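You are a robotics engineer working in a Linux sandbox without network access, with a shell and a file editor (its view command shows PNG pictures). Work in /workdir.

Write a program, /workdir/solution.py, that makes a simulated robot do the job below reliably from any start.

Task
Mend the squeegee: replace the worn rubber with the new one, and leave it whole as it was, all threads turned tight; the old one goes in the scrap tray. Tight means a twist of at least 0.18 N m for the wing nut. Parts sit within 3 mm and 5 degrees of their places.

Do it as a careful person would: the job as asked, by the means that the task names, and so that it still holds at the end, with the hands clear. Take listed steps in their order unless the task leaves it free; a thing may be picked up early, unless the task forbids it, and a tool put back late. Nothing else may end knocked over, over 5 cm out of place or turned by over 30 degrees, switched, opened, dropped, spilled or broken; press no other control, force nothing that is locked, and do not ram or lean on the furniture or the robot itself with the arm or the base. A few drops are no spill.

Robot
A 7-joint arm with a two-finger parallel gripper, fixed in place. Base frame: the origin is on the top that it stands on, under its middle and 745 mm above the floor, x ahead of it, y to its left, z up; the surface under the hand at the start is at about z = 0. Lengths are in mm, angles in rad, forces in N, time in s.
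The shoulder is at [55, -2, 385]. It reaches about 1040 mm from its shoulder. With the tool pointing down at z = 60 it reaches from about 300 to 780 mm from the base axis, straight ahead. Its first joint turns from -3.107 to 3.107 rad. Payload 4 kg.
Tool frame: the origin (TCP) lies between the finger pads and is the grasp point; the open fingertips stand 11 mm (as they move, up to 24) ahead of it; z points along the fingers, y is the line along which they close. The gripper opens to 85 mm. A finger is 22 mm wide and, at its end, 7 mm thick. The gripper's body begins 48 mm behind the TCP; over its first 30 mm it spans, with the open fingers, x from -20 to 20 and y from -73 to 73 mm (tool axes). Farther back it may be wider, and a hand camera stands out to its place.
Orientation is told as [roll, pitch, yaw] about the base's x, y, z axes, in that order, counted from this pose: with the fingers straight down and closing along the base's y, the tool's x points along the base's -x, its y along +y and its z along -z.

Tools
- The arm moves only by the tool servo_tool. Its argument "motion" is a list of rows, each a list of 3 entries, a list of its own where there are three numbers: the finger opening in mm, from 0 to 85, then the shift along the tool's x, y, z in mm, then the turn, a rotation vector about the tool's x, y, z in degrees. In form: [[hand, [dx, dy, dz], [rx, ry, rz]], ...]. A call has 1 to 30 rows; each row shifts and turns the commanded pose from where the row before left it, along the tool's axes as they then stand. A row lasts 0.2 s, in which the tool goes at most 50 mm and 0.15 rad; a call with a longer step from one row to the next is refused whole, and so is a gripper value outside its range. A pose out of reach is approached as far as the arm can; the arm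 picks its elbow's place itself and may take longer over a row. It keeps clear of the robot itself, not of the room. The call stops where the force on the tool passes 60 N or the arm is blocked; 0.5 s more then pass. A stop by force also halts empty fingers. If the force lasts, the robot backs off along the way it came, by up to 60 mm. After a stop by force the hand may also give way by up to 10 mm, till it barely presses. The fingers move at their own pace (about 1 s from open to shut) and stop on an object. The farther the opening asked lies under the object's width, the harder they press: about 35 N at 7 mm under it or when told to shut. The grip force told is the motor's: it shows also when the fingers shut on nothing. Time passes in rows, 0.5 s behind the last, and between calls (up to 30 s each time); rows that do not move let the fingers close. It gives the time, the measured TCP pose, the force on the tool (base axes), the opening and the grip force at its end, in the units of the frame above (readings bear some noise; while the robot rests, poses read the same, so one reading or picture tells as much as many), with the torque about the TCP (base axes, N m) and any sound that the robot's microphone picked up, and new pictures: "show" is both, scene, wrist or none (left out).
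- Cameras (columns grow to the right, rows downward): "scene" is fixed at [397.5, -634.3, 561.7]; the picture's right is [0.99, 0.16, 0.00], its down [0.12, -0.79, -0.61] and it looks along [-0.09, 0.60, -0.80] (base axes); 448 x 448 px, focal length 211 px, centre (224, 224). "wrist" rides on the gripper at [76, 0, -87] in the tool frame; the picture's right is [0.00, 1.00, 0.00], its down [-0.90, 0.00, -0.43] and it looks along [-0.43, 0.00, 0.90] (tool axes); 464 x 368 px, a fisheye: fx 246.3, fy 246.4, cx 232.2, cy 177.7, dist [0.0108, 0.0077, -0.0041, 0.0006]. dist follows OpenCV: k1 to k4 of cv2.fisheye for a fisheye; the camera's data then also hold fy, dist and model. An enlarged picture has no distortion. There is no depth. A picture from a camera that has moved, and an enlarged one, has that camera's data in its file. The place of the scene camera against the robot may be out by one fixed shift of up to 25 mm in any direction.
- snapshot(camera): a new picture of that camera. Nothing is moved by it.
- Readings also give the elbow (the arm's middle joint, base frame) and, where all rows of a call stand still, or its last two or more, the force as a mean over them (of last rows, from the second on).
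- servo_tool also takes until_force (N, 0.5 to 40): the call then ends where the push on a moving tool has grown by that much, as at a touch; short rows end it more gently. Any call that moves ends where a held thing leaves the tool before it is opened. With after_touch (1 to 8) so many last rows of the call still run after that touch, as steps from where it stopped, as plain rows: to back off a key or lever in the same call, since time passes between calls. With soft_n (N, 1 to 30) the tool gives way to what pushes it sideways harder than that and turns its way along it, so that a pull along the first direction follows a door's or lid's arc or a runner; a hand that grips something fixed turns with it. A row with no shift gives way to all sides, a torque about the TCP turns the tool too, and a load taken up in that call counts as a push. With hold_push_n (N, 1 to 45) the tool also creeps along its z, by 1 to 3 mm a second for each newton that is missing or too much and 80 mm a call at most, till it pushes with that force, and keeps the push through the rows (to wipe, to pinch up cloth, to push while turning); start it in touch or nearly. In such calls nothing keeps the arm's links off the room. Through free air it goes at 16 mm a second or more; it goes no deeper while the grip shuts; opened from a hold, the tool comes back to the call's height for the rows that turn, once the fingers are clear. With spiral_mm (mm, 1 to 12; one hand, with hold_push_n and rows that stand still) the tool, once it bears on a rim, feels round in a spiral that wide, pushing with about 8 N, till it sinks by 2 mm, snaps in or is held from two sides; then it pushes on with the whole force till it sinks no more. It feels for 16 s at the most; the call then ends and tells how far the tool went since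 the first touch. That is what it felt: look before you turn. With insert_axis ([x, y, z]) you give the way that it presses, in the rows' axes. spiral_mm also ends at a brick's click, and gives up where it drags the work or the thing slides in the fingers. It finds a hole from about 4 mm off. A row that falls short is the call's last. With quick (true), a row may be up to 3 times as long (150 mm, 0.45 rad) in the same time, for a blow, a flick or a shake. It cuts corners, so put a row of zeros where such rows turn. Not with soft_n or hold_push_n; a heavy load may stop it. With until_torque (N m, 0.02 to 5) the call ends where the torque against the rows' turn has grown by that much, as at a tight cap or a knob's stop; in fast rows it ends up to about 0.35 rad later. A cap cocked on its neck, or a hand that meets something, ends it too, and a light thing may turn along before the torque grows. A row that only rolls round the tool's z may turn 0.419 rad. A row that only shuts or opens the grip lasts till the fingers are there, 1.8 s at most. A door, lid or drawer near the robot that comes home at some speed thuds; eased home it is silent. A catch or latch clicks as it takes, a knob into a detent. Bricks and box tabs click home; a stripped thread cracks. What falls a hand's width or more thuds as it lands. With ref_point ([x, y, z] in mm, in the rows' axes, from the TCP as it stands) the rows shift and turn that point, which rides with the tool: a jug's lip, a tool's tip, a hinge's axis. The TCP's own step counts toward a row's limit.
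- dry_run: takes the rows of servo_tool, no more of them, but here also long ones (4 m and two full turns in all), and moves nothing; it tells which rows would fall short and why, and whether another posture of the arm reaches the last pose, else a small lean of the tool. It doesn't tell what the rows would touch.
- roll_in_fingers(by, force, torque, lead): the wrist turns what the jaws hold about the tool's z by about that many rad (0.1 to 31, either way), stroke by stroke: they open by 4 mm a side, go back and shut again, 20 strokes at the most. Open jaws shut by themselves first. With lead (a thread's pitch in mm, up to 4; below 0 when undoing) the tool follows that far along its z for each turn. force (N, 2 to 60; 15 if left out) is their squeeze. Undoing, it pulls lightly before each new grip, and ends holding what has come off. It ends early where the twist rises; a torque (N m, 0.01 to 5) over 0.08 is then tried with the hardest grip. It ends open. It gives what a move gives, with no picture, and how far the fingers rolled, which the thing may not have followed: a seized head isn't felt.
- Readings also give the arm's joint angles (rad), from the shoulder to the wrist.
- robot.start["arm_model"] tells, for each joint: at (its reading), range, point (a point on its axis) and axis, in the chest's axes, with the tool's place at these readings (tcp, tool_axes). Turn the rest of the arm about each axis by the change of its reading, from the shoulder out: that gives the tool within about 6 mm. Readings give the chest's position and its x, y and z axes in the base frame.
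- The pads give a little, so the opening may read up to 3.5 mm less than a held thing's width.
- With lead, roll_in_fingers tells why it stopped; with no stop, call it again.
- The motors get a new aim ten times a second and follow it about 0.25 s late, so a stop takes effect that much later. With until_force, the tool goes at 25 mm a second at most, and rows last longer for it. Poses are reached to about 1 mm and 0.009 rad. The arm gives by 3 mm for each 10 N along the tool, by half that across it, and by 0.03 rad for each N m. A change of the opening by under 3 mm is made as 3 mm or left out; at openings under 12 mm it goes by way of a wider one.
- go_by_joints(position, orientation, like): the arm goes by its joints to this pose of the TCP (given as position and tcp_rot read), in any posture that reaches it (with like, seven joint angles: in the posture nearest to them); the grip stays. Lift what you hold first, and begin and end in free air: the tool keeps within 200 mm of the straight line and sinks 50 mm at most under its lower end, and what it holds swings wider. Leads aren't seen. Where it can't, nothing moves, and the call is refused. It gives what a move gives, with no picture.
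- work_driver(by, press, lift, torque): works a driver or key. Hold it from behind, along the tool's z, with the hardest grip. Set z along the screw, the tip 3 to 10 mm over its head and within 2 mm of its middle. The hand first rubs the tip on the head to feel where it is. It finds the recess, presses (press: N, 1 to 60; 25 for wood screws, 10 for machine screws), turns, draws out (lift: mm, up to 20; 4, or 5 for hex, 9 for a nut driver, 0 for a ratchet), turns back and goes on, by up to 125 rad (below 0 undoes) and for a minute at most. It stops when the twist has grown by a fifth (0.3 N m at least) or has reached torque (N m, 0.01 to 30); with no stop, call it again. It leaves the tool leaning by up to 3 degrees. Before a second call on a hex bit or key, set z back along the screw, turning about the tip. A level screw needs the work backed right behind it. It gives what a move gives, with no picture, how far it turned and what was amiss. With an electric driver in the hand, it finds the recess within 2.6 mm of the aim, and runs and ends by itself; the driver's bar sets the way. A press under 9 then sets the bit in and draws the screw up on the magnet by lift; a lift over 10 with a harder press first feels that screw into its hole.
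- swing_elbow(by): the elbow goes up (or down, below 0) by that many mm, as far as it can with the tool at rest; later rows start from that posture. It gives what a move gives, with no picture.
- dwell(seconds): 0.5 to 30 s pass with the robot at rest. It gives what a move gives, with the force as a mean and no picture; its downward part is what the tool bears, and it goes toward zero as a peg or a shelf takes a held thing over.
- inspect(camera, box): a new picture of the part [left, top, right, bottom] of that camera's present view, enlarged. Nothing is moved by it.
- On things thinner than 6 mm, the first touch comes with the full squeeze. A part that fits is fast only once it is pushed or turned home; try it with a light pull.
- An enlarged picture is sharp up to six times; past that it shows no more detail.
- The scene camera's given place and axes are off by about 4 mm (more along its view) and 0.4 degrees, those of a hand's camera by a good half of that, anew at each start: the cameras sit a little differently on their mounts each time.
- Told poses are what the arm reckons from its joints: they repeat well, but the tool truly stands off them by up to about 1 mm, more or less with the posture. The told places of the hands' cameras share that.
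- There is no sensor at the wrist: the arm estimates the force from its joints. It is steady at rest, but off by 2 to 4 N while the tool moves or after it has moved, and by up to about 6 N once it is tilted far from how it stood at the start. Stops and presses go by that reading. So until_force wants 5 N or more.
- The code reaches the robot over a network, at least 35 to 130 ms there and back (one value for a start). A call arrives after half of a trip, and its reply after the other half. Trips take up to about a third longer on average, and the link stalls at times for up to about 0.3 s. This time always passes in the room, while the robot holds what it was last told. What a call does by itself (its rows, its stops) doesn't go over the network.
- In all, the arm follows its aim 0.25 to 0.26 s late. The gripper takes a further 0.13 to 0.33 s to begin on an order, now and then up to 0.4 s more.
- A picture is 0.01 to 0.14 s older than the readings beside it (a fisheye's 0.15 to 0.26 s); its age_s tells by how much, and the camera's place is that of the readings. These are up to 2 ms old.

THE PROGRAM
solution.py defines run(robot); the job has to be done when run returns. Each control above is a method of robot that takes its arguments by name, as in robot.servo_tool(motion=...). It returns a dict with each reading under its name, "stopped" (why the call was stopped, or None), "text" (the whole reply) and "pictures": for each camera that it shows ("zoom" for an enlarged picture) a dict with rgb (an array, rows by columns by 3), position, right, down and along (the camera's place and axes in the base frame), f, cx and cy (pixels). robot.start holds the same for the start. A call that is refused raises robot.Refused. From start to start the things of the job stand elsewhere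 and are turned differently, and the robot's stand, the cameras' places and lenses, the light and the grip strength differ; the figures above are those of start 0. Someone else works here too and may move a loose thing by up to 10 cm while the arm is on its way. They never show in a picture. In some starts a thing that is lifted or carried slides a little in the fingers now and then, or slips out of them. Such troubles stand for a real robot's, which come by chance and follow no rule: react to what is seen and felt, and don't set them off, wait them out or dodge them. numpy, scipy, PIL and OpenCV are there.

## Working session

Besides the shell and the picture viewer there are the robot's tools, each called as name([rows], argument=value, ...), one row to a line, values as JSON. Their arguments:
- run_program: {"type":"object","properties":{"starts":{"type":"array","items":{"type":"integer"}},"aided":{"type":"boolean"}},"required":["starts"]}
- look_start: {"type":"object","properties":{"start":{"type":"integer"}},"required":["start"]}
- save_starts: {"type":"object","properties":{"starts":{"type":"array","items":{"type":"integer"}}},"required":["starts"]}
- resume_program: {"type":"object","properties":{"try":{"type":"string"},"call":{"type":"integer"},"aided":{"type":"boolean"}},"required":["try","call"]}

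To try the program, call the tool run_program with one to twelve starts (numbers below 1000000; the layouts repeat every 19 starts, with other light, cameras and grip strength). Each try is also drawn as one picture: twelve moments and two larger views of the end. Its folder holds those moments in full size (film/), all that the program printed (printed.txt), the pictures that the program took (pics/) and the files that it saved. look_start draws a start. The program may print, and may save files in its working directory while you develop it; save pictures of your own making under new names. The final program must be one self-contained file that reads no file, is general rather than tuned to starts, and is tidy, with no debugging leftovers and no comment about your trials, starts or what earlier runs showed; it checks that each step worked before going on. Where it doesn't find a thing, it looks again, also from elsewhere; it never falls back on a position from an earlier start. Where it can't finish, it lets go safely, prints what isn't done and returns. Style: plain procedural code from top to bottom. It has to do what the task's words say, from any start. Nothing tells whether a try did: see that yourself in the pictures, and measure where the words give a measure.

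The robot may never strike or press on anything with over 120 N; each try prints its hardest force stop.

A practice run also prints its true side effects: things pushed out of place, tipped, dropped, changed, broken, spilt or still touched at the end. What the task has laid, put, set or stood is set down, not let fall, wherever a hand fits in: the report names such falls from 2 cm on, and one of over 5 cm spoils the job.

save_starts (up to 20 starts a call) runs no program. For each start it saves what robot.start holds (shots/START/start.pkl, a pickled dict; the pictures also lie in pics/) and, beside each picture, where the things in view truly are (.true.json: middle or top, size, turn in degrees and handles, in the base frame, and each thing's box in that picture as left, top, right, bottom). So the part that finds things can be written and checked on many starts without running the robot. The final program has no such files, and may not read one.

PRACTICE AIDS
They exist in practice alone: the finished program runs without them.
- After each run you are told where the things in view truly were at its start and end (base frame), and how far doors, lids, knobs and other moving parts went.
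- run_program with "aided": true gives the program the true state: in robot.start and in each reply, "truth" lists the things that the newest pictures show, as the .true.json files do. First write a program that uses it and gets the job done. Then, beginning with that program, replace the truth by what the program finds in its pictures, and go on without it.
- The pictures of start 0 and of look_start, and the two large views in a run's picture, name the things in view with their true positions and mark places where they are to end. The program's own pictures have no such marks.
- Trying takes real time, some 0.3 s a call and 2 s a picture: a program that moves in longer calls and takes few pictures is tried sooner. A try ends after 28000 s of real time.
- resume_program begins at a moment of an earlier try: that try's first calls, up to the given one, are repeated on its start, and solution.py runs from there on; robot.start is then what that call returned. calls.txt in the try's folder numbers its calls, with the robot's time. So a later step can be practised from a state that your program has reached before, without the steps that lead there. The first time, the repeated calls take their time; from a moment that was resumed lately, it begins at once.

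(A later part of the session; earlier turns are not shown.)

```bash
cd /workdir && cat p1.py
```

```text
import math

import cv2
import numpy as np
from scipy.spatial import ConvexHull
from scipy.spatial.transform import Rotation

UP = np.array([0.0, 0.0, 1.0])
FINGERS_DOWN = np.diag([-1.0, 1.0, -1.0])
STILL = [0.0, 0.0, 0.0]
arm = {}


def first(items):
    return items[0]


def wrap(angle):
    return (angle + math.pi) % (2 * math.pi) - math.pi


def rot(vector):
    return Rotation.from_rotvec(vector).as_matrix()


def rotvec(R):
    return Rotation.from_matrix(R).as_rotvec()


def pose(p, R):
    T = np.eye(4)
    T[:3, :3], T[:3, 3] = R, p
    return T


def shift(x, y, z):
    return pose([x, y, z], np.eye(3))


def turn(x, y, z):
    return pose(STILL, rot([x, y, z]))


def twist(x):
    return pose(x[:3], rot(x[3:]))


def untwist(T):
    return np.r_[T[:3, 3], rotvec(T[:3, :3])]


def flat(p, yaw):
    return pose(p, rot(yaw * UP))


def upright(p, yaw):
    """Tool pose with the fingers straight down."""
    return pose(p, rot(yaw * UP) @ FINGERS_DOWN)


def raised(T, dz):
    return shift(0, 0, dz) @ T


def apply(T, points):
    return np.asarray(points, float) @ T[:3, :3].T + T[:3, 3]


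def yaw_of(T):
    return math.atan2(T[1, 0], T[0, 0])


def tilt_of(T):
    return math.acos(min(1.0, abs(T[2, 2])))


def here():
    reply = arm["reply"]
    return pose(reply["position"], Rotation.from_euler("xyz", reply["tcp_rot"]).as_matrix() @ FINGERS_DOWN)


def tip_length(opening):
    """How far the fingertips stand ahead of the TCP."""
    return float(np.interp(opening, [0, 24, 35, 50, 60, 72, 85], [24.0, 24.0, 23.0, 20.9, 18.9, 15.5, 10.8]))


def lean_and_yaw(T):
    axis = np.cross(-UP, T[:3, 2])
    lean = axis / max(np.linalg.norm(axis), 1e-9) * math.acos(np.clip(-T[2, 2], -1, 1))
    return lean, yaw_of(rot(-lean) @ T[:3, :3] @ FINGERS_DOWN)


def wrist_centre(T):
    return T[:3, 3] - arm["hand_length"] * T[:3, 2] - arm["shoulder"]


def bearing(T):
    return math.atan2(*wrist_centre(T)[1::-1])


def wrist_roll(T):
    """About the angle that the last joint has at this pose."""
    return wrap(lean_and_yaw(T)[1] - bearing(T) - math.pi)


def present_roll():
    joint = arm["reply"]["joint angles"][6]
    return joint + wrap(wrist_roll(here()) - joint)


def begin(robot):
    start = robot.start
    model = start["arm_model"]
    arm.update(robot=robot, reply=start, hand=min(start["grip_width"], 85.0), mount=np.eye(4))
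    arm["shoulder"] = np.array([*model["point"][0][:2], model["point"][1][2]]) + start["chest position"]
    arm["hand_length"] = float(np.linalg.norm(np.subtract(model["point"][5], model["tcp"])))


def run_rows(rows, **options):
    """Runs any number of rows; gives the reason of a stop, or None."""
    for i in range(0, len(rows), 30):
        arm["reply"] = arm["robot"].servo_tool(motion=rows[i:i + 30], show="none", **options)
        arm["hand"] = rows[i:i + 30][-1][0]
        if arm["reply"]["stopped"]:
            return arm["reply"]["stopped"]
    return None


def follow(poses, hand=None, **options):
    """Goes through the poses. Rows count from the measured pose, which takes out the arm's present error."""
    rows, last = [], here()
    for T in poses:
        step = np.linalg.inv(last) @ T
        along, about = np.round(step[:3, 3], 1), np.round(np.degrees(rotvec(step[:3, :3])), 1)
        rows.append([float(arm["hand"] if hand is None else hand), along.tolist(), about.tolist()])
        last = last @ pose(along, rot(np.radians(about)))
    return run_rows(rows, **options)


def line(A, B, step):
    about = rotvec(A[:3, :3].T @ B[:3, :3])
    n = max(1, math.ceil(max(np.linalg.norm(B[:3, 3] - A[:3, 3]) / step, np.linalg.norm(about) / 0.14)))
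    return [pose(A[:3, 3] + (B[:3, 3] - A[:3, 3]) * k / n, A[:3, :3] @ rot(about * k / n)) for k in range(1, n + 1)]


def move(T, hand=None, step=30.0, **options):
    return follow(line(here(), T, step), hand, **options)


def grip(hand):
    run_rows([[float(hand), STILL, STILL]])
    return arm["reply"]["grip_width"]


def roll_rows(angle, rise, hand, pace=0.4):
    """Rows that turn the hand about its own axis, counter-clockwise from above, and draw it back by rise."""
    n = max(1, math.ceil(abs(angle) / pace))
    turns = np.diff(np.round(np.linspace(0, -math.degrees(angle), n + 1), 1))
    shifts = np.diff(np.round(np.linspace(0, -rise, n + 1), 1))
    return [[float(hand), [0.0, 0.0, round(float(s), 1)], [0.0, 0.0, round(float(t), 1)]] for s, t in zip(shifts, turns)]


def route(A, B, step):
    """Poses from A to B that go round the arm's base and keep the last joint within its range."""
    (lean_a, yaw_a), (lean_b, _) = lean_and_yaw(A), lean_and_yaw(B)
    roll_a, roll_b = present_roll(), wrist_roll(B)
    if abs(roll_b) > 2.95 and abs(roll_b - roll_a) > math.pi:
        roll_b -= math.copysign(2 * math.pi, roll_b)
    spin = wrap(bearing(B) - bearing(A)) + roll_b - roll_a
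    a, b, centre = A[:3, 3], B[:3, 3], arm["shoulder"][:2]
    n = max(1, math.ceil(max(1.2 * np.linalg.norm(b - a) / step, (abs(spin) + np.linalg.norm(lean_b - lean_a)) / 0.135)))
    nearest = min(300.0, np.linalg.norm(a[:2] - centre), np.linalg.norm(b[:2] - centre))
    poses = []
    for part in np.arange(1, n + 1) / n:
        p = a + (b - a) * part
        p[:2] = centre + (p[:2] - centre) * max(1.0, nearest / max(np.linalg.norm(p[:2] - centre), 1.0))
        goal = pose(p, rot(lean_a + (lean_b - lean_a) * part) @ upright(STILL, yaw_a + spin * part)[:3, :3])
        poses += line(poses[-1] if poses else A, goal, 1.1 * step)
    return poses


def travel(T, hand=None, height=0.0, step=40.0):
    """Up, across and down to the pose."""
    A = here()
    z = max(A[2, 3], T[2, 3], height)
    high_a, high_b = raised(A, z - A[2, 3]), raised(T, z - T[2, 3])
    poses = line(A, high_a, step) if z > A[2, 3] + 1 else []
    poses += route(high_a, high_b, step) + line(high_b, T, step)
    return follow(poses, hand)


def easy_yaw(p, yaw, roll=0.0):
    """Of the two upright poses along this line, the one with the last joint nearer to roll."""
    return min((upright(p, yaw + k * math.pi) for k in (0, 1)), key=lambda T: abs(wrap(wrist_roll(T) - roll)))
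```

```bash
cd /workdir && cat p2.py
```

```text
# Shapes. A shape has edge samples (point, direction, radius if it is the outline of something round, group),
# colour samples (point, colour) and convex solids (planes) that hide what lies behind them.

def shape(groups=(), faces=(), solids=()):
    edges = [np.c_[e[:, :7], np.full(len(e), k)] for k, group in enumerate(groups) for e in group]
    return {"edges": np.vstack([np.zeros((0, 8)), *edges]), "faces": np.vstack([np.zeros((0, 4)), *faces]), "solids": list(solids)}


def placed(part, T):
    edges, faces, back = part["edges"], part["faces"], np.linalg.inv(T)
    return {"edges": np.c_[apply(T, edges[:, :3]), edges[:, 3:6] @ T[:3, :3].T, edges[:, 6:]],
            "faces": np.c_[apply(T, faces[:, :3]), faces[:, 3]], "solids": [planes @ back for planes in part["solids"]]}


def joined(*parts):
    groups = [[p["edges"][p["edges"][:, 7] == k]] for p in parts for k in np.unique(p["edges"][:, 7])]
    return shape(groups, [p["faces"] for p in parts], [s for p in parts for s in p["solids"]])


def solid(points):
    return np.unique(np.round(ConvexHull(points).equations, 6), axis=0)


def block(xs, ys, zs):
    return solid([[x, y, z] for x in xs for y in ys for z in zs])


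def straight(a, b, n, radius=0.0):
    a, b = np.array(a, float), np.array(b, float)
    part = (np.arange(n)[:, None] + 0.5) / n
    return np.c_[a + (b - a) * part, np.tile((b - a) / np.linalg.norm(b - a), (n, 1)), radius * np.ones(n)]


def ring(centre, radius, n):
    a = (np.arange(n) + 0.5) * 2 * math.pi / n
    return np.c_[centre + radius * np.c_[np.cos(a), np.sin(a), 0 * a], -np.sin(a), np.cos(a), 0 * a, 0 * a]


def round_outline(a, b, n, radius):
    return np.vstack([straight(a, b, n, radius), straight(a, b, n, -radius)])


def patch(xs, ys, z, colour):
    return np.array([[x, y, z, colour] for x in xs for y in ys], float)


def slab_shape(name, ys, thickness, bore, lanes, colour):
    """A strip with three holes; its origin is under the middle hole."""
    sides = [straight([-110, y, z], [110, y, z], 22 if z else 11) for y in ys for z in (0, thickness)]
    ends = [straight([x, ys[0], z], [x, ys[1], z], 10 if z else 4) for x in (-110, 110) for z in (0, thickness)]
    holes = [ring([x, 0, thickness], bore, 12) for x in STUDS]
    brim = block((-110.8, 110.8), (ys[0] - 0.8, ys[1] + 0.8), (thickness - 1.2, thickness - 0.6))
    part = shape([sides, ends, holes], [patch((-100, -55, -20, 20, 55, 100), lanes, thickness, colour)],
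                 [block((-110, 110), ys, (0, thickness)), brim])
    return dict(part, name=name, width=ys[1] - ys[0], middle=(ys[0] + ys[1]) / 2, thickness=thickness)


def hub_shape():
    """The round part of a wing nut; its origin is the middle of its underside."""
    top, foot = ring([0, 0, HUB], 5.45, 16), ring(STILL, 6.9, 16)
    return shape([[ring([0, 0, HUB], 3.2, 24), ring(STILL, 3.2, 24)], [top, foot, round_outline(STILL, [0, 0, HUB], 4, np.linspace(6.7, 5.6, 4))]],
                 [], [solid(np.vstack([top, foot])[:, :3])])


def nut_shape():
    wings = []
    for side in (-1, 1):
        rims = [np.array([[side * x, y, z] for x, z in WING]) for y in (-1.8, 1.8)]
        edges = [straight(a, b, math.ceil(np.linalg.norm(b - a) / 2.5)) for rim in rims for a, b in zip(rim, rim[1:])]
        wings.append(shape([edges], [], [solid(np.vstack(rims))]))
    return joined(hub_shape(), *wings)


def body_shape():
    """The squeegee without rubber, bar and nuts; its origin is on the table under the middle stud."""
    plate = [straight([-110, -14, PLATE], [110, -14, PLATE], 30)] + [straight([x, -14, PLATE], [x, 28, PLATE], 12) for x in (-110, 110)]
    studs = [e for x in STUDS for e in (ring([x, 0, STUD_TOP], 2.05, 12), round_outline([x, 0, 26], [x, 0, STUD_TOP - 2], 10, 3.0))]
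    solids = [block((-110, 110), (-14, 85), (16, PLATE)), block((-110, 110), (30, 85), (PLATE, 52))]
    solids += [solid(np.vstack([ring([x, 0, z], 2.9, 8) for z in (PLATE, STUD_TOP)])[:, :3]) for x in STUDS]
    return shape([plate, studs], [patch(np.linspace(-95, 95, 8), (42, 57, 72), 52, ORANGE)], solids)


def tray_shape():
    sides = [straight([-125, y, 25], [125, y, 25], 20) for y in (-55, 55)]
    ends = [straight([x, -45, 25], [x, 45, 25], 10) for x in (-135, 135)]
    return shape([sides, ends], [patch(np.linspace(-120, 120, 7), (-44, 44), 14, RED), patch((-126, 126), (-25, 0, 25), 20, RED)])


def hand_corners(opening):
    """Corners of the pads, the links and the gripper's body, in the tool frame."""
    tip, gap = tip_length(opening), opening / 2
    pad = [(11, gap, tip), (11, gap + 7, tip), (11, gap, tip - 38), (11, gap + 7, tip - 38)]
    link = [(8, gap + 4, tip - 12), (8, gap + 13, tip - 18), (16, gap + 4, tip - 45), (16, gap + 18, tip - 40), (20, 10, -60), (20, 50 + 0.27 * opening, -55)]
    pieces = [[[x * s, y * side, z] for x, y, z in piece for s in (-1, 1)] for piece in (pad, link) for side in (-1, 1)]
    return pieces + [[[x, y, z] for x in (-20, 20) for y in (-45, 45) for z in (-80, -48)]]


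GREY, GREEN, ORANGE, RED = range(4)
STUDS = (-75.0, 0.0, 75.0)
PLATE, BAR_SEAT, NUT_SEAT, STUD_TOP, HUB = 24.0, 33.0, 45.0, 52.8, 9.6
WING = ((6.4, 2.2), (11.7, 4.4), (16.8, 11.9), (16.2, 16.5), (14.5, 18.4), (11.0, 18.5), (9.5, 17.0), (5.3, 9.4))
BAR = slab_shape("the clamp bar", (-12, 12), 12, 3.4, (-6, 6), GREY)
NEW_RUBBER = slab_shape("the new rubber", (-36, 14), 9, 3.5, (-28, -11, 8), GREEN)
OLD_RUBBER = slab_shape("the worn rubber", (-36, 14), 9, 3.5, (-11, 8), ORANGE)
NUT = nut_shape()
BODY = body_shape()
TRAY = tray_shape()


# Seeing.

def make_view(picture, on_hand=True):
    axes = Rotation.from_matrix(np.c_[picture["right"], picture["down"], picture["along"]]).as_matrix()
    hidden = [solid(apply(here(), piece)) for piece in hand_corners(arm["reply"]["grip_width"])]
    return {"rgb": cv2.GaussianBlur(picture["rgb"].astype(np.float32), (0, 0), 0.9), "told": pose(picture["position"], axes),
            "f": picture["f"], "middle": np.array([picture["cx"], picture["cy"]]) - 0.5, "hidden": hidden, "on_hand": on_hand}


def camera_of(view):
    return view["told"] @ arm["mount"] if view["on_hand"] else view["told"]


def project(view, points):
    p = apply(np.linalg.inv(camera_of(view)), points)
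    return view["middle"] + view["f"] * p[..., :2] / np.maximum(p[..., 2:], 1e-3)


def sample(view, points):
    """The colours at a grid of points in space."""
    pixels = np.clip(project(view, points), -9, 9999).astype(np.float32)
    return cv2.remap(view["rgb"], pixels, None, cv2.INTER_LINEAR, borderMode=cv2.BORDER_REPLICATE)


def colour_classes(rgb):
    r, g, b = np.moveaxis(rgb + 4.0, -1, 0)
    grey = np.maximum(np.maximum(r, g), b) < 1.45 * np.minimum(np.minimum(r, g), b)
    green, orange = (g > 1.35 * r) & (g > 1.2 * b), (r > 1.33 * g) & (r > 2.2 * b) & (g > 1.35 * b)
    return np.stack([grey, green, orange, (r > 2.0 * g) & (g < 1.35 * b)]).astype(np.float32)


def unhidden(points, eye, solids):
    clear = np.ones(len(points), bool)
    for planes in solids:
        rate = (eye - points) @ planes[:, :3].T
        cross = -(points @ planes[:, :3].T + planes[:, 3] + 0.15) / np.where(np.abs(rate) < 1e-9, 1e-9, rate)
        clear &= np.where(rate <= -1e-9, cross, 0.0).max(1, initial=0.0) >= np.where(rate > -1e-9, cross, 1.0).min(1)
    return clear


def in_picture(view, points):
    pixels = project(view, points)
    return np.all((pixels > 3) & (pixels < np.array(view["rgb"].shape[1::-1]) - 4), axis=-1)


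def visible(part, T, view, framed=True):
    """The part's samples that the view shows, in the base frame. Edges gain their normal across the line of sight."""
    world, eye = placed(part, T), camera_of(view)[:3, 3]
    edges, faces = world["edges"], world["faces"]
    across = np.cross(edges[:, 3:6], edges[:, :3] - eye) / np.linalg.norm(edges[:, :3] - eye, axis=1, keepdims=True)
    sine = np.linalg.norm(across, axis=1, keepdims=True) + 1e-9
    edges = np.c_[edges[:, :3] + edges[:, 6:7] * across / sine, edges[:, 3:6], across / sine, edges[:, 7]][sine[:, 0] > 0.2]
    points = np.vstack([edges[:, :3], faces[:, :3]])
    keep = unhidden(points, eye, world["solids"] + (view["hidden"] if framed else []))
    if framed:
        keep &= in_picture(view, points)
    return edges[keep[:len(edges)]], faces[keep[len(edges):]]


def edge_offsets(view, edges, reach):
    """For each edge sample, how far off (mm) the picture's likeliest edge lies, and a weight from 0 to 1."""
    points, along, across = edges[:, :3], edges[:, 3:6], edges[:, 6:9]
    pixel = np.median(np.linalg.norm(points - camera_of(view)[:3, 3], axis=1)) / view["f"]
    reach = max(reach, 1.2 * pixel)
    pixel = max(pixel, reach / 12)
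    steps = np.arange(-math.ceil(2.2 * reach / pixel) - 2, math.ceil(2.2 * reach / pixel) + 3) * pixel
    lines = [sample(view, (points + side * pixel * along)[:, None] + steps[:, None] * across[:, None]) for side in (-1.5, 0, 1.5)]
    profile = sum(lines) / 3
    slope = np.linalg.norm(profile[:, 2:] - profile[:, :-2], axis=2) / 2
    sideways = np.linalg.norm(lines[2] - lines[0], axis=2)[:, 1:-1] / 3
    strength = edge_strength(slope, profile[:, 1:-1]) * (slope ** 2 / (slope ** 2 + sideways ** 2 + 1e-6)) ** 2
    before, at, after = slope[:, :-2], slope[:, 1:-1], slope[:, 2:]
    offset = steps[2:-2] + pixel * np.clip((after - before) / np.maximum(4 * at - 2 * before - 2 * after, 1e-6), -0.5, 0.5)
    weight = strength[:, 1:-1] * ((at >= before) & (at > after)) * np.exp(-0.5 * (offset / reach) ** 2)
    best = np.arange(len(points)), (weight * at ** 0.3).argmax(1)
    return offset[best], weight[best]


def edge_strength(slope, rgb):
    return np.tanh((slope / (rgb.mean(-1) + 40) / 0.03) ** 1.5)


def refine(part, guess, views, freedom, reaches):
    """Fits the part's edges to the views. freedom tells how far (mm, rad; part's axes) the guess may be out."""
    T = guess
    for reach in reaches:
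        H = np.diag((np.array(freedom) + 1e-6) ** -2.0)
        pull = -H @ untwist(np.linalg.inv(guess) @ T)
        for view in views:
            edges, _ = visible(part, T, view)
            if len(edges):
                offset, weight = edge_offsets(view, edges, reach)
                normal = edges[:, 6:9] @ T[:3, :3]
                J = np.c_[normal, np.cross(apply(np.linalg.inv(T), edges[:, :3]), normal)]
                H = H + J.T @ (J * weight[:, None]) / (2 * reach) ** 2
                pull = pull + J.T @ (weight * offset) / (2 * reach) ** 2
        T = T @ twist(np.linalg.solve(H, pull))
    return T


def agreement(part, T, views, reach=0.35):
    """How well the views bear out the part at this pose, from 0 to 1. Each group of edges has to be there."""
    weights, groups, colours = [], [], []
    for view in views:
        edges, faces = visible(part, T, view)
        if len(edges):
            weights += list(edge_offsets(view, edges, reach)[1])
            groups += list(edges[:, 9])
        if len(faces):
            colours += list(colour_classes(sample(view, faces[None, :, :3])[0])[faces[:, 3].astype(int), np.arange(len(faces))])
    weights, groups = np.array(weights), np.array(groups)
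    means = [weights[groups == k].mean() + 0.01 for k in set(groups) if np.sum(groups == k) >= 5]
    if not means:
        return 0.0
    return float(np.exp(np.mean(np.log(means))) * min(1.0, len(weights) / 30) * (np.mean(colours) if colours else 1.0))


def plan_maps(view, centre, cells, cell):
    """The view laid on a level plane: twelve maps of edges by direction, then one for each colour."""
    ticks = (np.arange(3 * (2 * cells + 1)) - 3 * cells - 1) * cell / 3
    grid = centre + np.stack(np.broadcast_arrays(ticks[None], ticks[:, None], 0.0), -1)
    rgb, inside, near = cv2.GaussianBlur(sample(view, grid), (0, 0), 0.7), in_picture(view, grid), np.ones((3, 3))
    gx, gy = (cv2.Sobel(rgb, cv2.CV_32F, d, 1 - d, scale=0.125) for d in (1, 0))
    xx, yy, xy = (gx * gx).sum(2), (gy * gy).sum(2), (gx * gy).sum(2)
    slope, normal = np.sqrt(xx + yy), np.arctan2(2 * xy, xx - yy)
    strength = edge_strength(slope, rgb) * (slope > 0.7 * cv2.dilate(slope, near)) * inside
    edges = np.stack([cv2.dilate(strength * np.maximum(-np.cos(normal - k * math.pi / 6), 0) ** 3, near) for k in range(12)])
    maps = np.concatenate([edges - 0.5 * edges.mean(0), colour_classes(rgb) * inside]).astype(np.float32)
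    return np.stack([cv2.GaussianBlur(m, (0, 0), 2.0)[1::3, 1::3] for m in maps])


def sweep(part, guesses, view, reach, cell, count):
    """Slides each guess level by up to reach, and gives the likeliest distinct poses."""
    centre, eye = np.mean([T[:3, 3] for T in guesses], axis=0), camera_of(view)[:3, 3]
    slack = math.ceil(reach / cell)
    size = math.ceil(1.5 * np.linalg.norm(part["edges"][:, :3], axis=1).max() / cell)
    windows = np.lib.stride_tricks.sliding_window_view(plan_maps(view, centre, slack + size, cell), (2 * slack + 1,) * 2, axis=(1, 2))

    def on_plane(points):
        return (eye + (points - eye) * (centre[2] - eye[2]) / (points[:, 2:] - eye[2]) - centre)[:, :2] / cell

    def mean_map(layers, samples):
        x, y = np.clip(np.round(on_plane(samples[:, :3])).astype(int) + size, 0, 2 * size).T
        return windows[layers.astype(int), y, x].mean(0)

    found = []
    for T in guesses:
        edges, faces = visible(part, T, view, framed=False)
        way = on_plane(edges[:, :3] + edges[:, 3:6]) - on_plane(edges[:, :3])
        layers = np.round(np.arctan2(way[:, 1], way[:, 0]) * 12 / math.pi) % 12
        groups = [edges[:, 9] == k for k in set(edges[:, 9])]
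        score = np.exp(np.mean([np.log(np.maximum(mean_map(layers[g], edges[g]), 0) + 0.08) for g in groups], axis=0))
        if len(faces):
            score *= mean_map(12 + faces[:, 3], faces)
        peaks = np.argwhere((score >= cv2.dilate(score, np.ones((3, 3)))) & (score > 0.6 * score.max()))
        for y, x in peaks[np.argsort(-score[tuple(peaks.T)])[:3]]:
            step = (np.array([x, y]) - slack) * cell * (T[2, 3] - eye[2]) / (centre[2] - eye[2])
            found.append((score[y, x], shift(*step, 0) @ T))
    chosen, marks = [], part["edges"][::7, :3]
    for _, T in sorted(found, key=first, reverse=True):
        if len(chosen) < count and all(np.abs(apply(T, marks) - apply(other, marks)).max() > 3.5 * cell for other in chosen):
            chosen.append(T)
    return chosen


def polish(part, T, views, freedom, reach):
    """Fits, and fits again from places near by while that agrees better. Gives the agreement and the pose."""
    def fitted(guess):
        found = refine(part, guess, views, freedom, np.geomspace(reach, 0.3, 7))
        return agreement(part, found, views), found

    best = fitted(T)
    for _ in range(4):
        other = max((fitted(best[1] @ twist(side * step)) for step in np.diag(freedom) if step.any() for side in (-0.5, 0.5)), key=first)
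        if other[0] < best[0] + 0.02:
            break
        best = other
    return best


def best_fit(part, guesses, view, reach, cell, freedom, tries=8):
    """Sweeps and fits the likeliest places. Gives the agreement and the pose."""
    fits = [refine(part, T, [view], freedom, np.geomspace(1.3 * cell, 0.4, 7)) for T in sweep(part, guesses, view, reach, cell, tries)]
    fits.sort(key=lambda T: -agreement(part, T, [view], 0.6))
    return max((polish(part, T, [view], freedom, cell) for T in fits[:2]), key=first, default=(0.0, guesses[0]))
```

```bash
cd /workdir && cat t3.py; echo ------; cat x1.py; echo ------; cat devlog.py; echo ------; cat dev.py; echo -----; cat pk.py; ls
```

```text
exec(open('dev.py').read())
from scipy.optimize import least_squares
import glob
CAL=joined(placed(BAR,shift(0,0,33)),placed(OLD_RUBBER,shift(0,0,24)),*[placed(NUT,shift(x,0,45)) for x in STUDS])
KEY=np.array([[x,0,54.6] for x in STUDS]+[[x,y,40] for x in (-100,100) for y in (-25,12)],float)
def calib(vs,Ts,F0):
    px=[project(v,apply(T,KEY)) for v,T in zip(vs,Ts)]
    def res(x):
        arm['mount']=twist(x[:6]); F=F0@flat([x[6],x[7],0],x[8])
        return np.concatenate([((project(v,apply(F,KEY))-p)*np.linalg.norm(v['told'][:3,3]-apply(F,[0,0,50]))/v['f']).ravel()/0.6 for v,p in zip(vs,px)]+[x[:6]/[2,2,4,.004,.004,.004]])
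    x=least_squares(res,np.zeros(9),x_scale=[1,1,1,.01,.01,.01,1,1,.01]).x; res(x)
    return F0@flat([x[6],x[7],0],x[8])
M={}
for run in sorted(r.split('/')[1] for r in glob.glob('runs/00[67]*')):
    setup(run); F0=trueF(run); vs=views(run,'calib')
    t=time.time()
    fits=[best_fit(CAL,[F0@shift(6,-5,z)@turn(0,0,a) for z in (-6,0,6) for a in (-.03,0,.03)],v,20,1.5,[5,5,5,.004,.004,.02],2) for v in vs]
    F=calib(vs,[f[1] for f in fits],F0); M[run]=(arm['mount'],F)
    print(run,six(np.linalg.inv(F0)@F)[[0,1,5]],six(arm['mount']),np.round([f[0] for f in fits],2),round(time.time()-t,1))
pickle.dump(M,open('tmp/mounts.pkl','wb'))
------

def truth(r, name):
    return [x for x in r['truth'] if x['name'] == name]

def look(tag, box=None):
    r = arm['robot'].inspect(camera='wrist', box=box) if box else arm['robot'].snapshot(camera='wrist')
    note('look', tag, [(x['name'], x.get('centre'), x['yaw'], x.get('tilt')) for x in r['truth'] if x['name'] in ('wing nut',)])
    return r

def stroke(angle, pace=0.4, **kw):
    rows = [[42.0, STILL, STILL]] + roll_rows(-angle, 0, 42) + [[42.0, STILL, STILL], [0.0, STILL, STILL]]
    return run_rows(rows + roll_rows(angle, angle / 2 / math.pi, 0, pace), **kw)

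def run(robot):
    begin(robot)
    s = robot.start
    num = int(_os.getcwd().split('start')[-1])
    bar, = truth(s, 'clamp bar')
    psi = math.radians(bar['yaw'])
    F = flat([bar['centre'][0], bar['centre'][1], 0], psi)
    at = lambda x, y, z: apply(F, [x, y, z])
    travel(easy_yaw(at(0, 0, 320), psi + math.pi / 2), 85)
    look('overview'); look('overview', [32, 0, 432, 300])
    T = min((upright(at(0, 0, 120), psi + k * math.pi / 2) for k in range(4)), key=lambda T: abs(wrist_roll(T) - 2.2))
    for k in range(4):
        if k == 0: travel(T)
        else: run_rows(roll_rows(-1.5, 0, 85))
        state('calib')
        look('calib', [92, 45, 372, 325])
        if num == 0: look('side', [193, 140, 271, 218])
    T = easy_yaw(at(75, 0, 81), psi)
    if num == 0:
        for yaw in (0, math.pi / 2):
            V = easy_yaw(at(75, 0, 54), psi + yaw) @ turn(0, -0.6, 0) @ shift(0, 0, -75)
            travel(V, height=150); look('side', [193, 160, 271, 238])
    travel(raised(T, 35), 42, height=130)
    look('nut', [182, 150, 282, 250])
    move(raised(T, 8)); state('above'); move(T); state('down'); grip(0); state('nut grip')
    first = math.pi / 2 - present_roll()
    run_rows(roll_rows(first, first / 2 / math.pi, 0)); state('first')
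    done = first
    while done < 6.4 * 2 * math.pi:
        stroke(math.pi); done += math.pi; state('stroke')
    look('nut free', [193, 175, 271, 253])
    move(raised(here(), 10), step=10); state('lifted')
    look('nut held', [193, 175, 271, 253])
    R = here()
    S = upright(at(75, 0, 87), lean_and_yaw(R)[1])
    for dx, dy in ((0, 0), (1, 0), (2, 0), (3, 0), (-2, 0), (0, 1), (0, 2), (0, 0)):
        P = S @ shift(dx, dy, 0)
        move(raised(P, 11)); move(raised(P, 7)); e = apply(np.linalg.inv(S), here()[:3, 3])
        move(raised(P, -4), step=1, until_force=6); state('probe %s %s %s %s' % (dx, dy, np.round(e, 1), np.round(apply(np.linalg.inv(S), here()[:3, 3]), 1)))
        move(raised(here(), 8))
        look('nut probed', [193, 175, 271, 253])
    P = S @ shift(3, 0, 0)
    move(raised(P, 11)); move(raised(P, 5))
    run_rows([[0.0, STILL, STILL]] * 3, hold_push_n=6, spiral_mm=4); state('spiral %s' % np.round(apply(np.linalg.inv(S), here()[:3, 3]), 1)); note(arm['reply']['text'].split('\n')[:2], arm['reply']['text'][-400:].split('\n')[-2:])
    move(raised(here(), 10)); look('nut probed', [193, 175, 271, 253])
    for k in range(4):
        D = easy_yaw(at(60, -130, 92), psi + 0.7 * k)
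        if k == 3: D = raised(D, -35) @ turn(0.7, 0, 0)
        travel(D, step=25); look('nut held', [193, 175, 271, 253])
        grip(20)
        travel(easy_yaw(at(60, -130, 200), psi + math.pi / 2), 85); r = look('dropped', [92, 30, 372, 310])
        n = min(truth(r, 'wing nut'), key=lambda n: n['centre'][2])
        note('landed', n['centre'], np.round(apply(np.linalg.inv(F), n['centre'])), n['yaw'], n['tilt'])
        for yaw in (0.3, math.pi / 2):
            P = easy_yaw([n['centre'][0], n['centre'][1], 36], math.radians(n['yaw']) + yaw)
            travel(raised(P, 45), 60); look('dropped near', [182, 140, 282, 240])
        if n['tilt'] > 10: break
        P = easy_yaw([n['centre'][0], n['centre'][1], 36], math.radians(n['yaw']))
        travel(raised(P, 15), 16); move(P, step=8); grip(0); state('nut grip')
------

import pickle as _pickle, os as _os
class _Logged:
    def __init__(self, robot):
        self._r = robot; self.start = robot.start; self.Refused = robot.Refused; self.log = [('start', {}, robot.start)]
    def __getattr__(self, name):
        f = getattr(self._r, name)
        def call(**kw):
            r = f(**kw)
            self.log.append((name, kw, r))
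            return r
        return call
_LOG = []
def note(*a):
    r = arm.get('reply', {})
    _LOG.append('%d %.1f ' % (len(_ROBOT[0].log) - 1, r.get('clock', 0)) + ' '.join(str(np.round(x, 2).tolist()) if isinstance(x, (np.ndarray, float)) else str(x) for x in a))
def state(tag):
    r = arm['reply']
    note(tag, 'p', r['position'], 'rot', r['tcp_rot'], 'F', r['contact_force'], 'T', r['wrist_torque'], 'w', r['grip_width'], 'g', r['grasp_force'], 'j7', r['joint angles'][6], (r['stopped'] or '')[:70], [l for l in r['text'].split('\n') if 'sound' in l or 'heard' in l or 'reach' in l])
_ROBOT = []
_run = run
def run(robot):
    lr = _Logged(robot); _ROBOT[:] = [lr]
    try:
        _run(lr)
    finally:
        with open('log.pkl', 'wb') as f: _pickle.dump(lr.log, f)
        with open('notes.txt', 'w') as f: f.write('\n'.join(_LOG) + '\n')
------
import sys,os,pickle,time
exec(open('/workdir/p1.py').read()); exec(open('/workdir/p2.py').read())
from pk import picks,load,label
from mont import mont
np.set_printoptions(precision=2,suppress=True,linewidth=200)
def setup(run):
    class R: start=load(run)[0][2]
    begin(R)
def views(run,tags):
    out=[]
    for t,p,cur,tr in picks(run,tags):
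        arm['reply']=cur; v=make_view(p); v.update(tag=t,raw=p['rgb'],tool=here(),truth=tr,reply=cur); out.append(v)
    return out
def trueF(run):
    b=[x for x in load(run)[0][2]['truth'] if x['name']=='clamp bar'][0]
    return flat([*b['centre'][:2],0],math.radians(b['yaw']))
def overlay(v,items,scale=2,crop=None,text=''):
    a=cv2.resize(v['raw'][...,::-1],None,fx=scale,fy=scale,interpolation=cv2.INTER_CUBIC).copy()
    for part,T in items:
        e,_=visible(part,T,v); p=e[:,:3]
        if not len(p): continue
        o,w=edge_offsets(v,e,0.35)
        for q,ww in zip((project(v,p)+0.5)*scale-0.5,w):
            cv2.circle(a,tuple(np.round(q*16).astype(int)),20,(0,int(255*ww),int(255*(1-ww))),-1,cv2.LINE_AA,4)
    if crop: a=a[crop[1]*scale:crop[3]*scale,crop[0]*scale:crop[2]*scale].copy()
    cv2.putText(a,v['tag'].replace('_start','/')+' '+text,(4,14),0,0.45,(0,255,255),1)
    return a
def six(T): return np.r_[T[:3,3],np.degrees(rotvec(T[:3,:3]))]
def calibrated(run):
    setup(run); arm['mount'],F=pickle.load(open('/workdir/tmp/mounts.pkl','rb'))[run]; return F
def tru(v,name,near=None):
    c=[x for x in v['truth'] if x['name']==name]
    if not c: return None
    return min(c,key=lambda x:np.linalg.norm(np.array(x['centre'])-near)) if near is not None else c[0]
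R6=['006_start%d'%i for i in (0,1,3,8,9,11,13,14)]; R7=['007_start%d'%i for i in (0,1,6,9,13,14)]
-----
import sys,re,pickle,cv2,os
from mont import mont
_c={}
def load(d):
    if d not in _c: _c[d]=pickle.load(open(f'runs/{d}/log.pkl','rb'))
    return _c[d]
def picks(d,tags,kind='zoom'):
    L=load(d); out=[]
    for l in open(f'runs/{d}/notes.txt'):
        m=re.match(r'(\d+) [\d.]+ look (.*?)( \[|$)',l)
        if m and re.fullmatch(tags,m.group(2)):
            n=int(m.group(1))
            for k in (n,n-1):
                if kind in L[k][2].get('pictures',{}):
                    cur=[L[j][2] for j in range(k+1) if 'position' in L[j][2]][-1]
                    out.append((f'{d} {k} {m.group(2)}',L[k][2]['pictures'][kind],cur,L[k][2].get('truth'))); break
    return out
def label(t,rgb):
    a=rgb[...,::-1].copy(); cv2.putText(a,t,(4,14),0,0.45,(0,255,255),1); return a
if __name__=='__main__':
    fs=[]
    for d in sys.argv[5:]: fs+=picks(d,sys.argv[3],sys.argv[4])
    print(len(fs)); mont([label(t,p['rgb']) for t,p,_,_ in fs],'tmp/a.png',int(sys.argv[1]),float(sys.argv[2]))
aided.py
dev.py
devlog.py
ev.py
geo.py
hist.py
lib0.py
mont.py
motion.py
nt.sh
old
p1.py
p2.py
pics
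pk.py
runs
shots
solution.py
start0
t1.py
t2.py
t3.py
t4.py
tmp
x1.py
```

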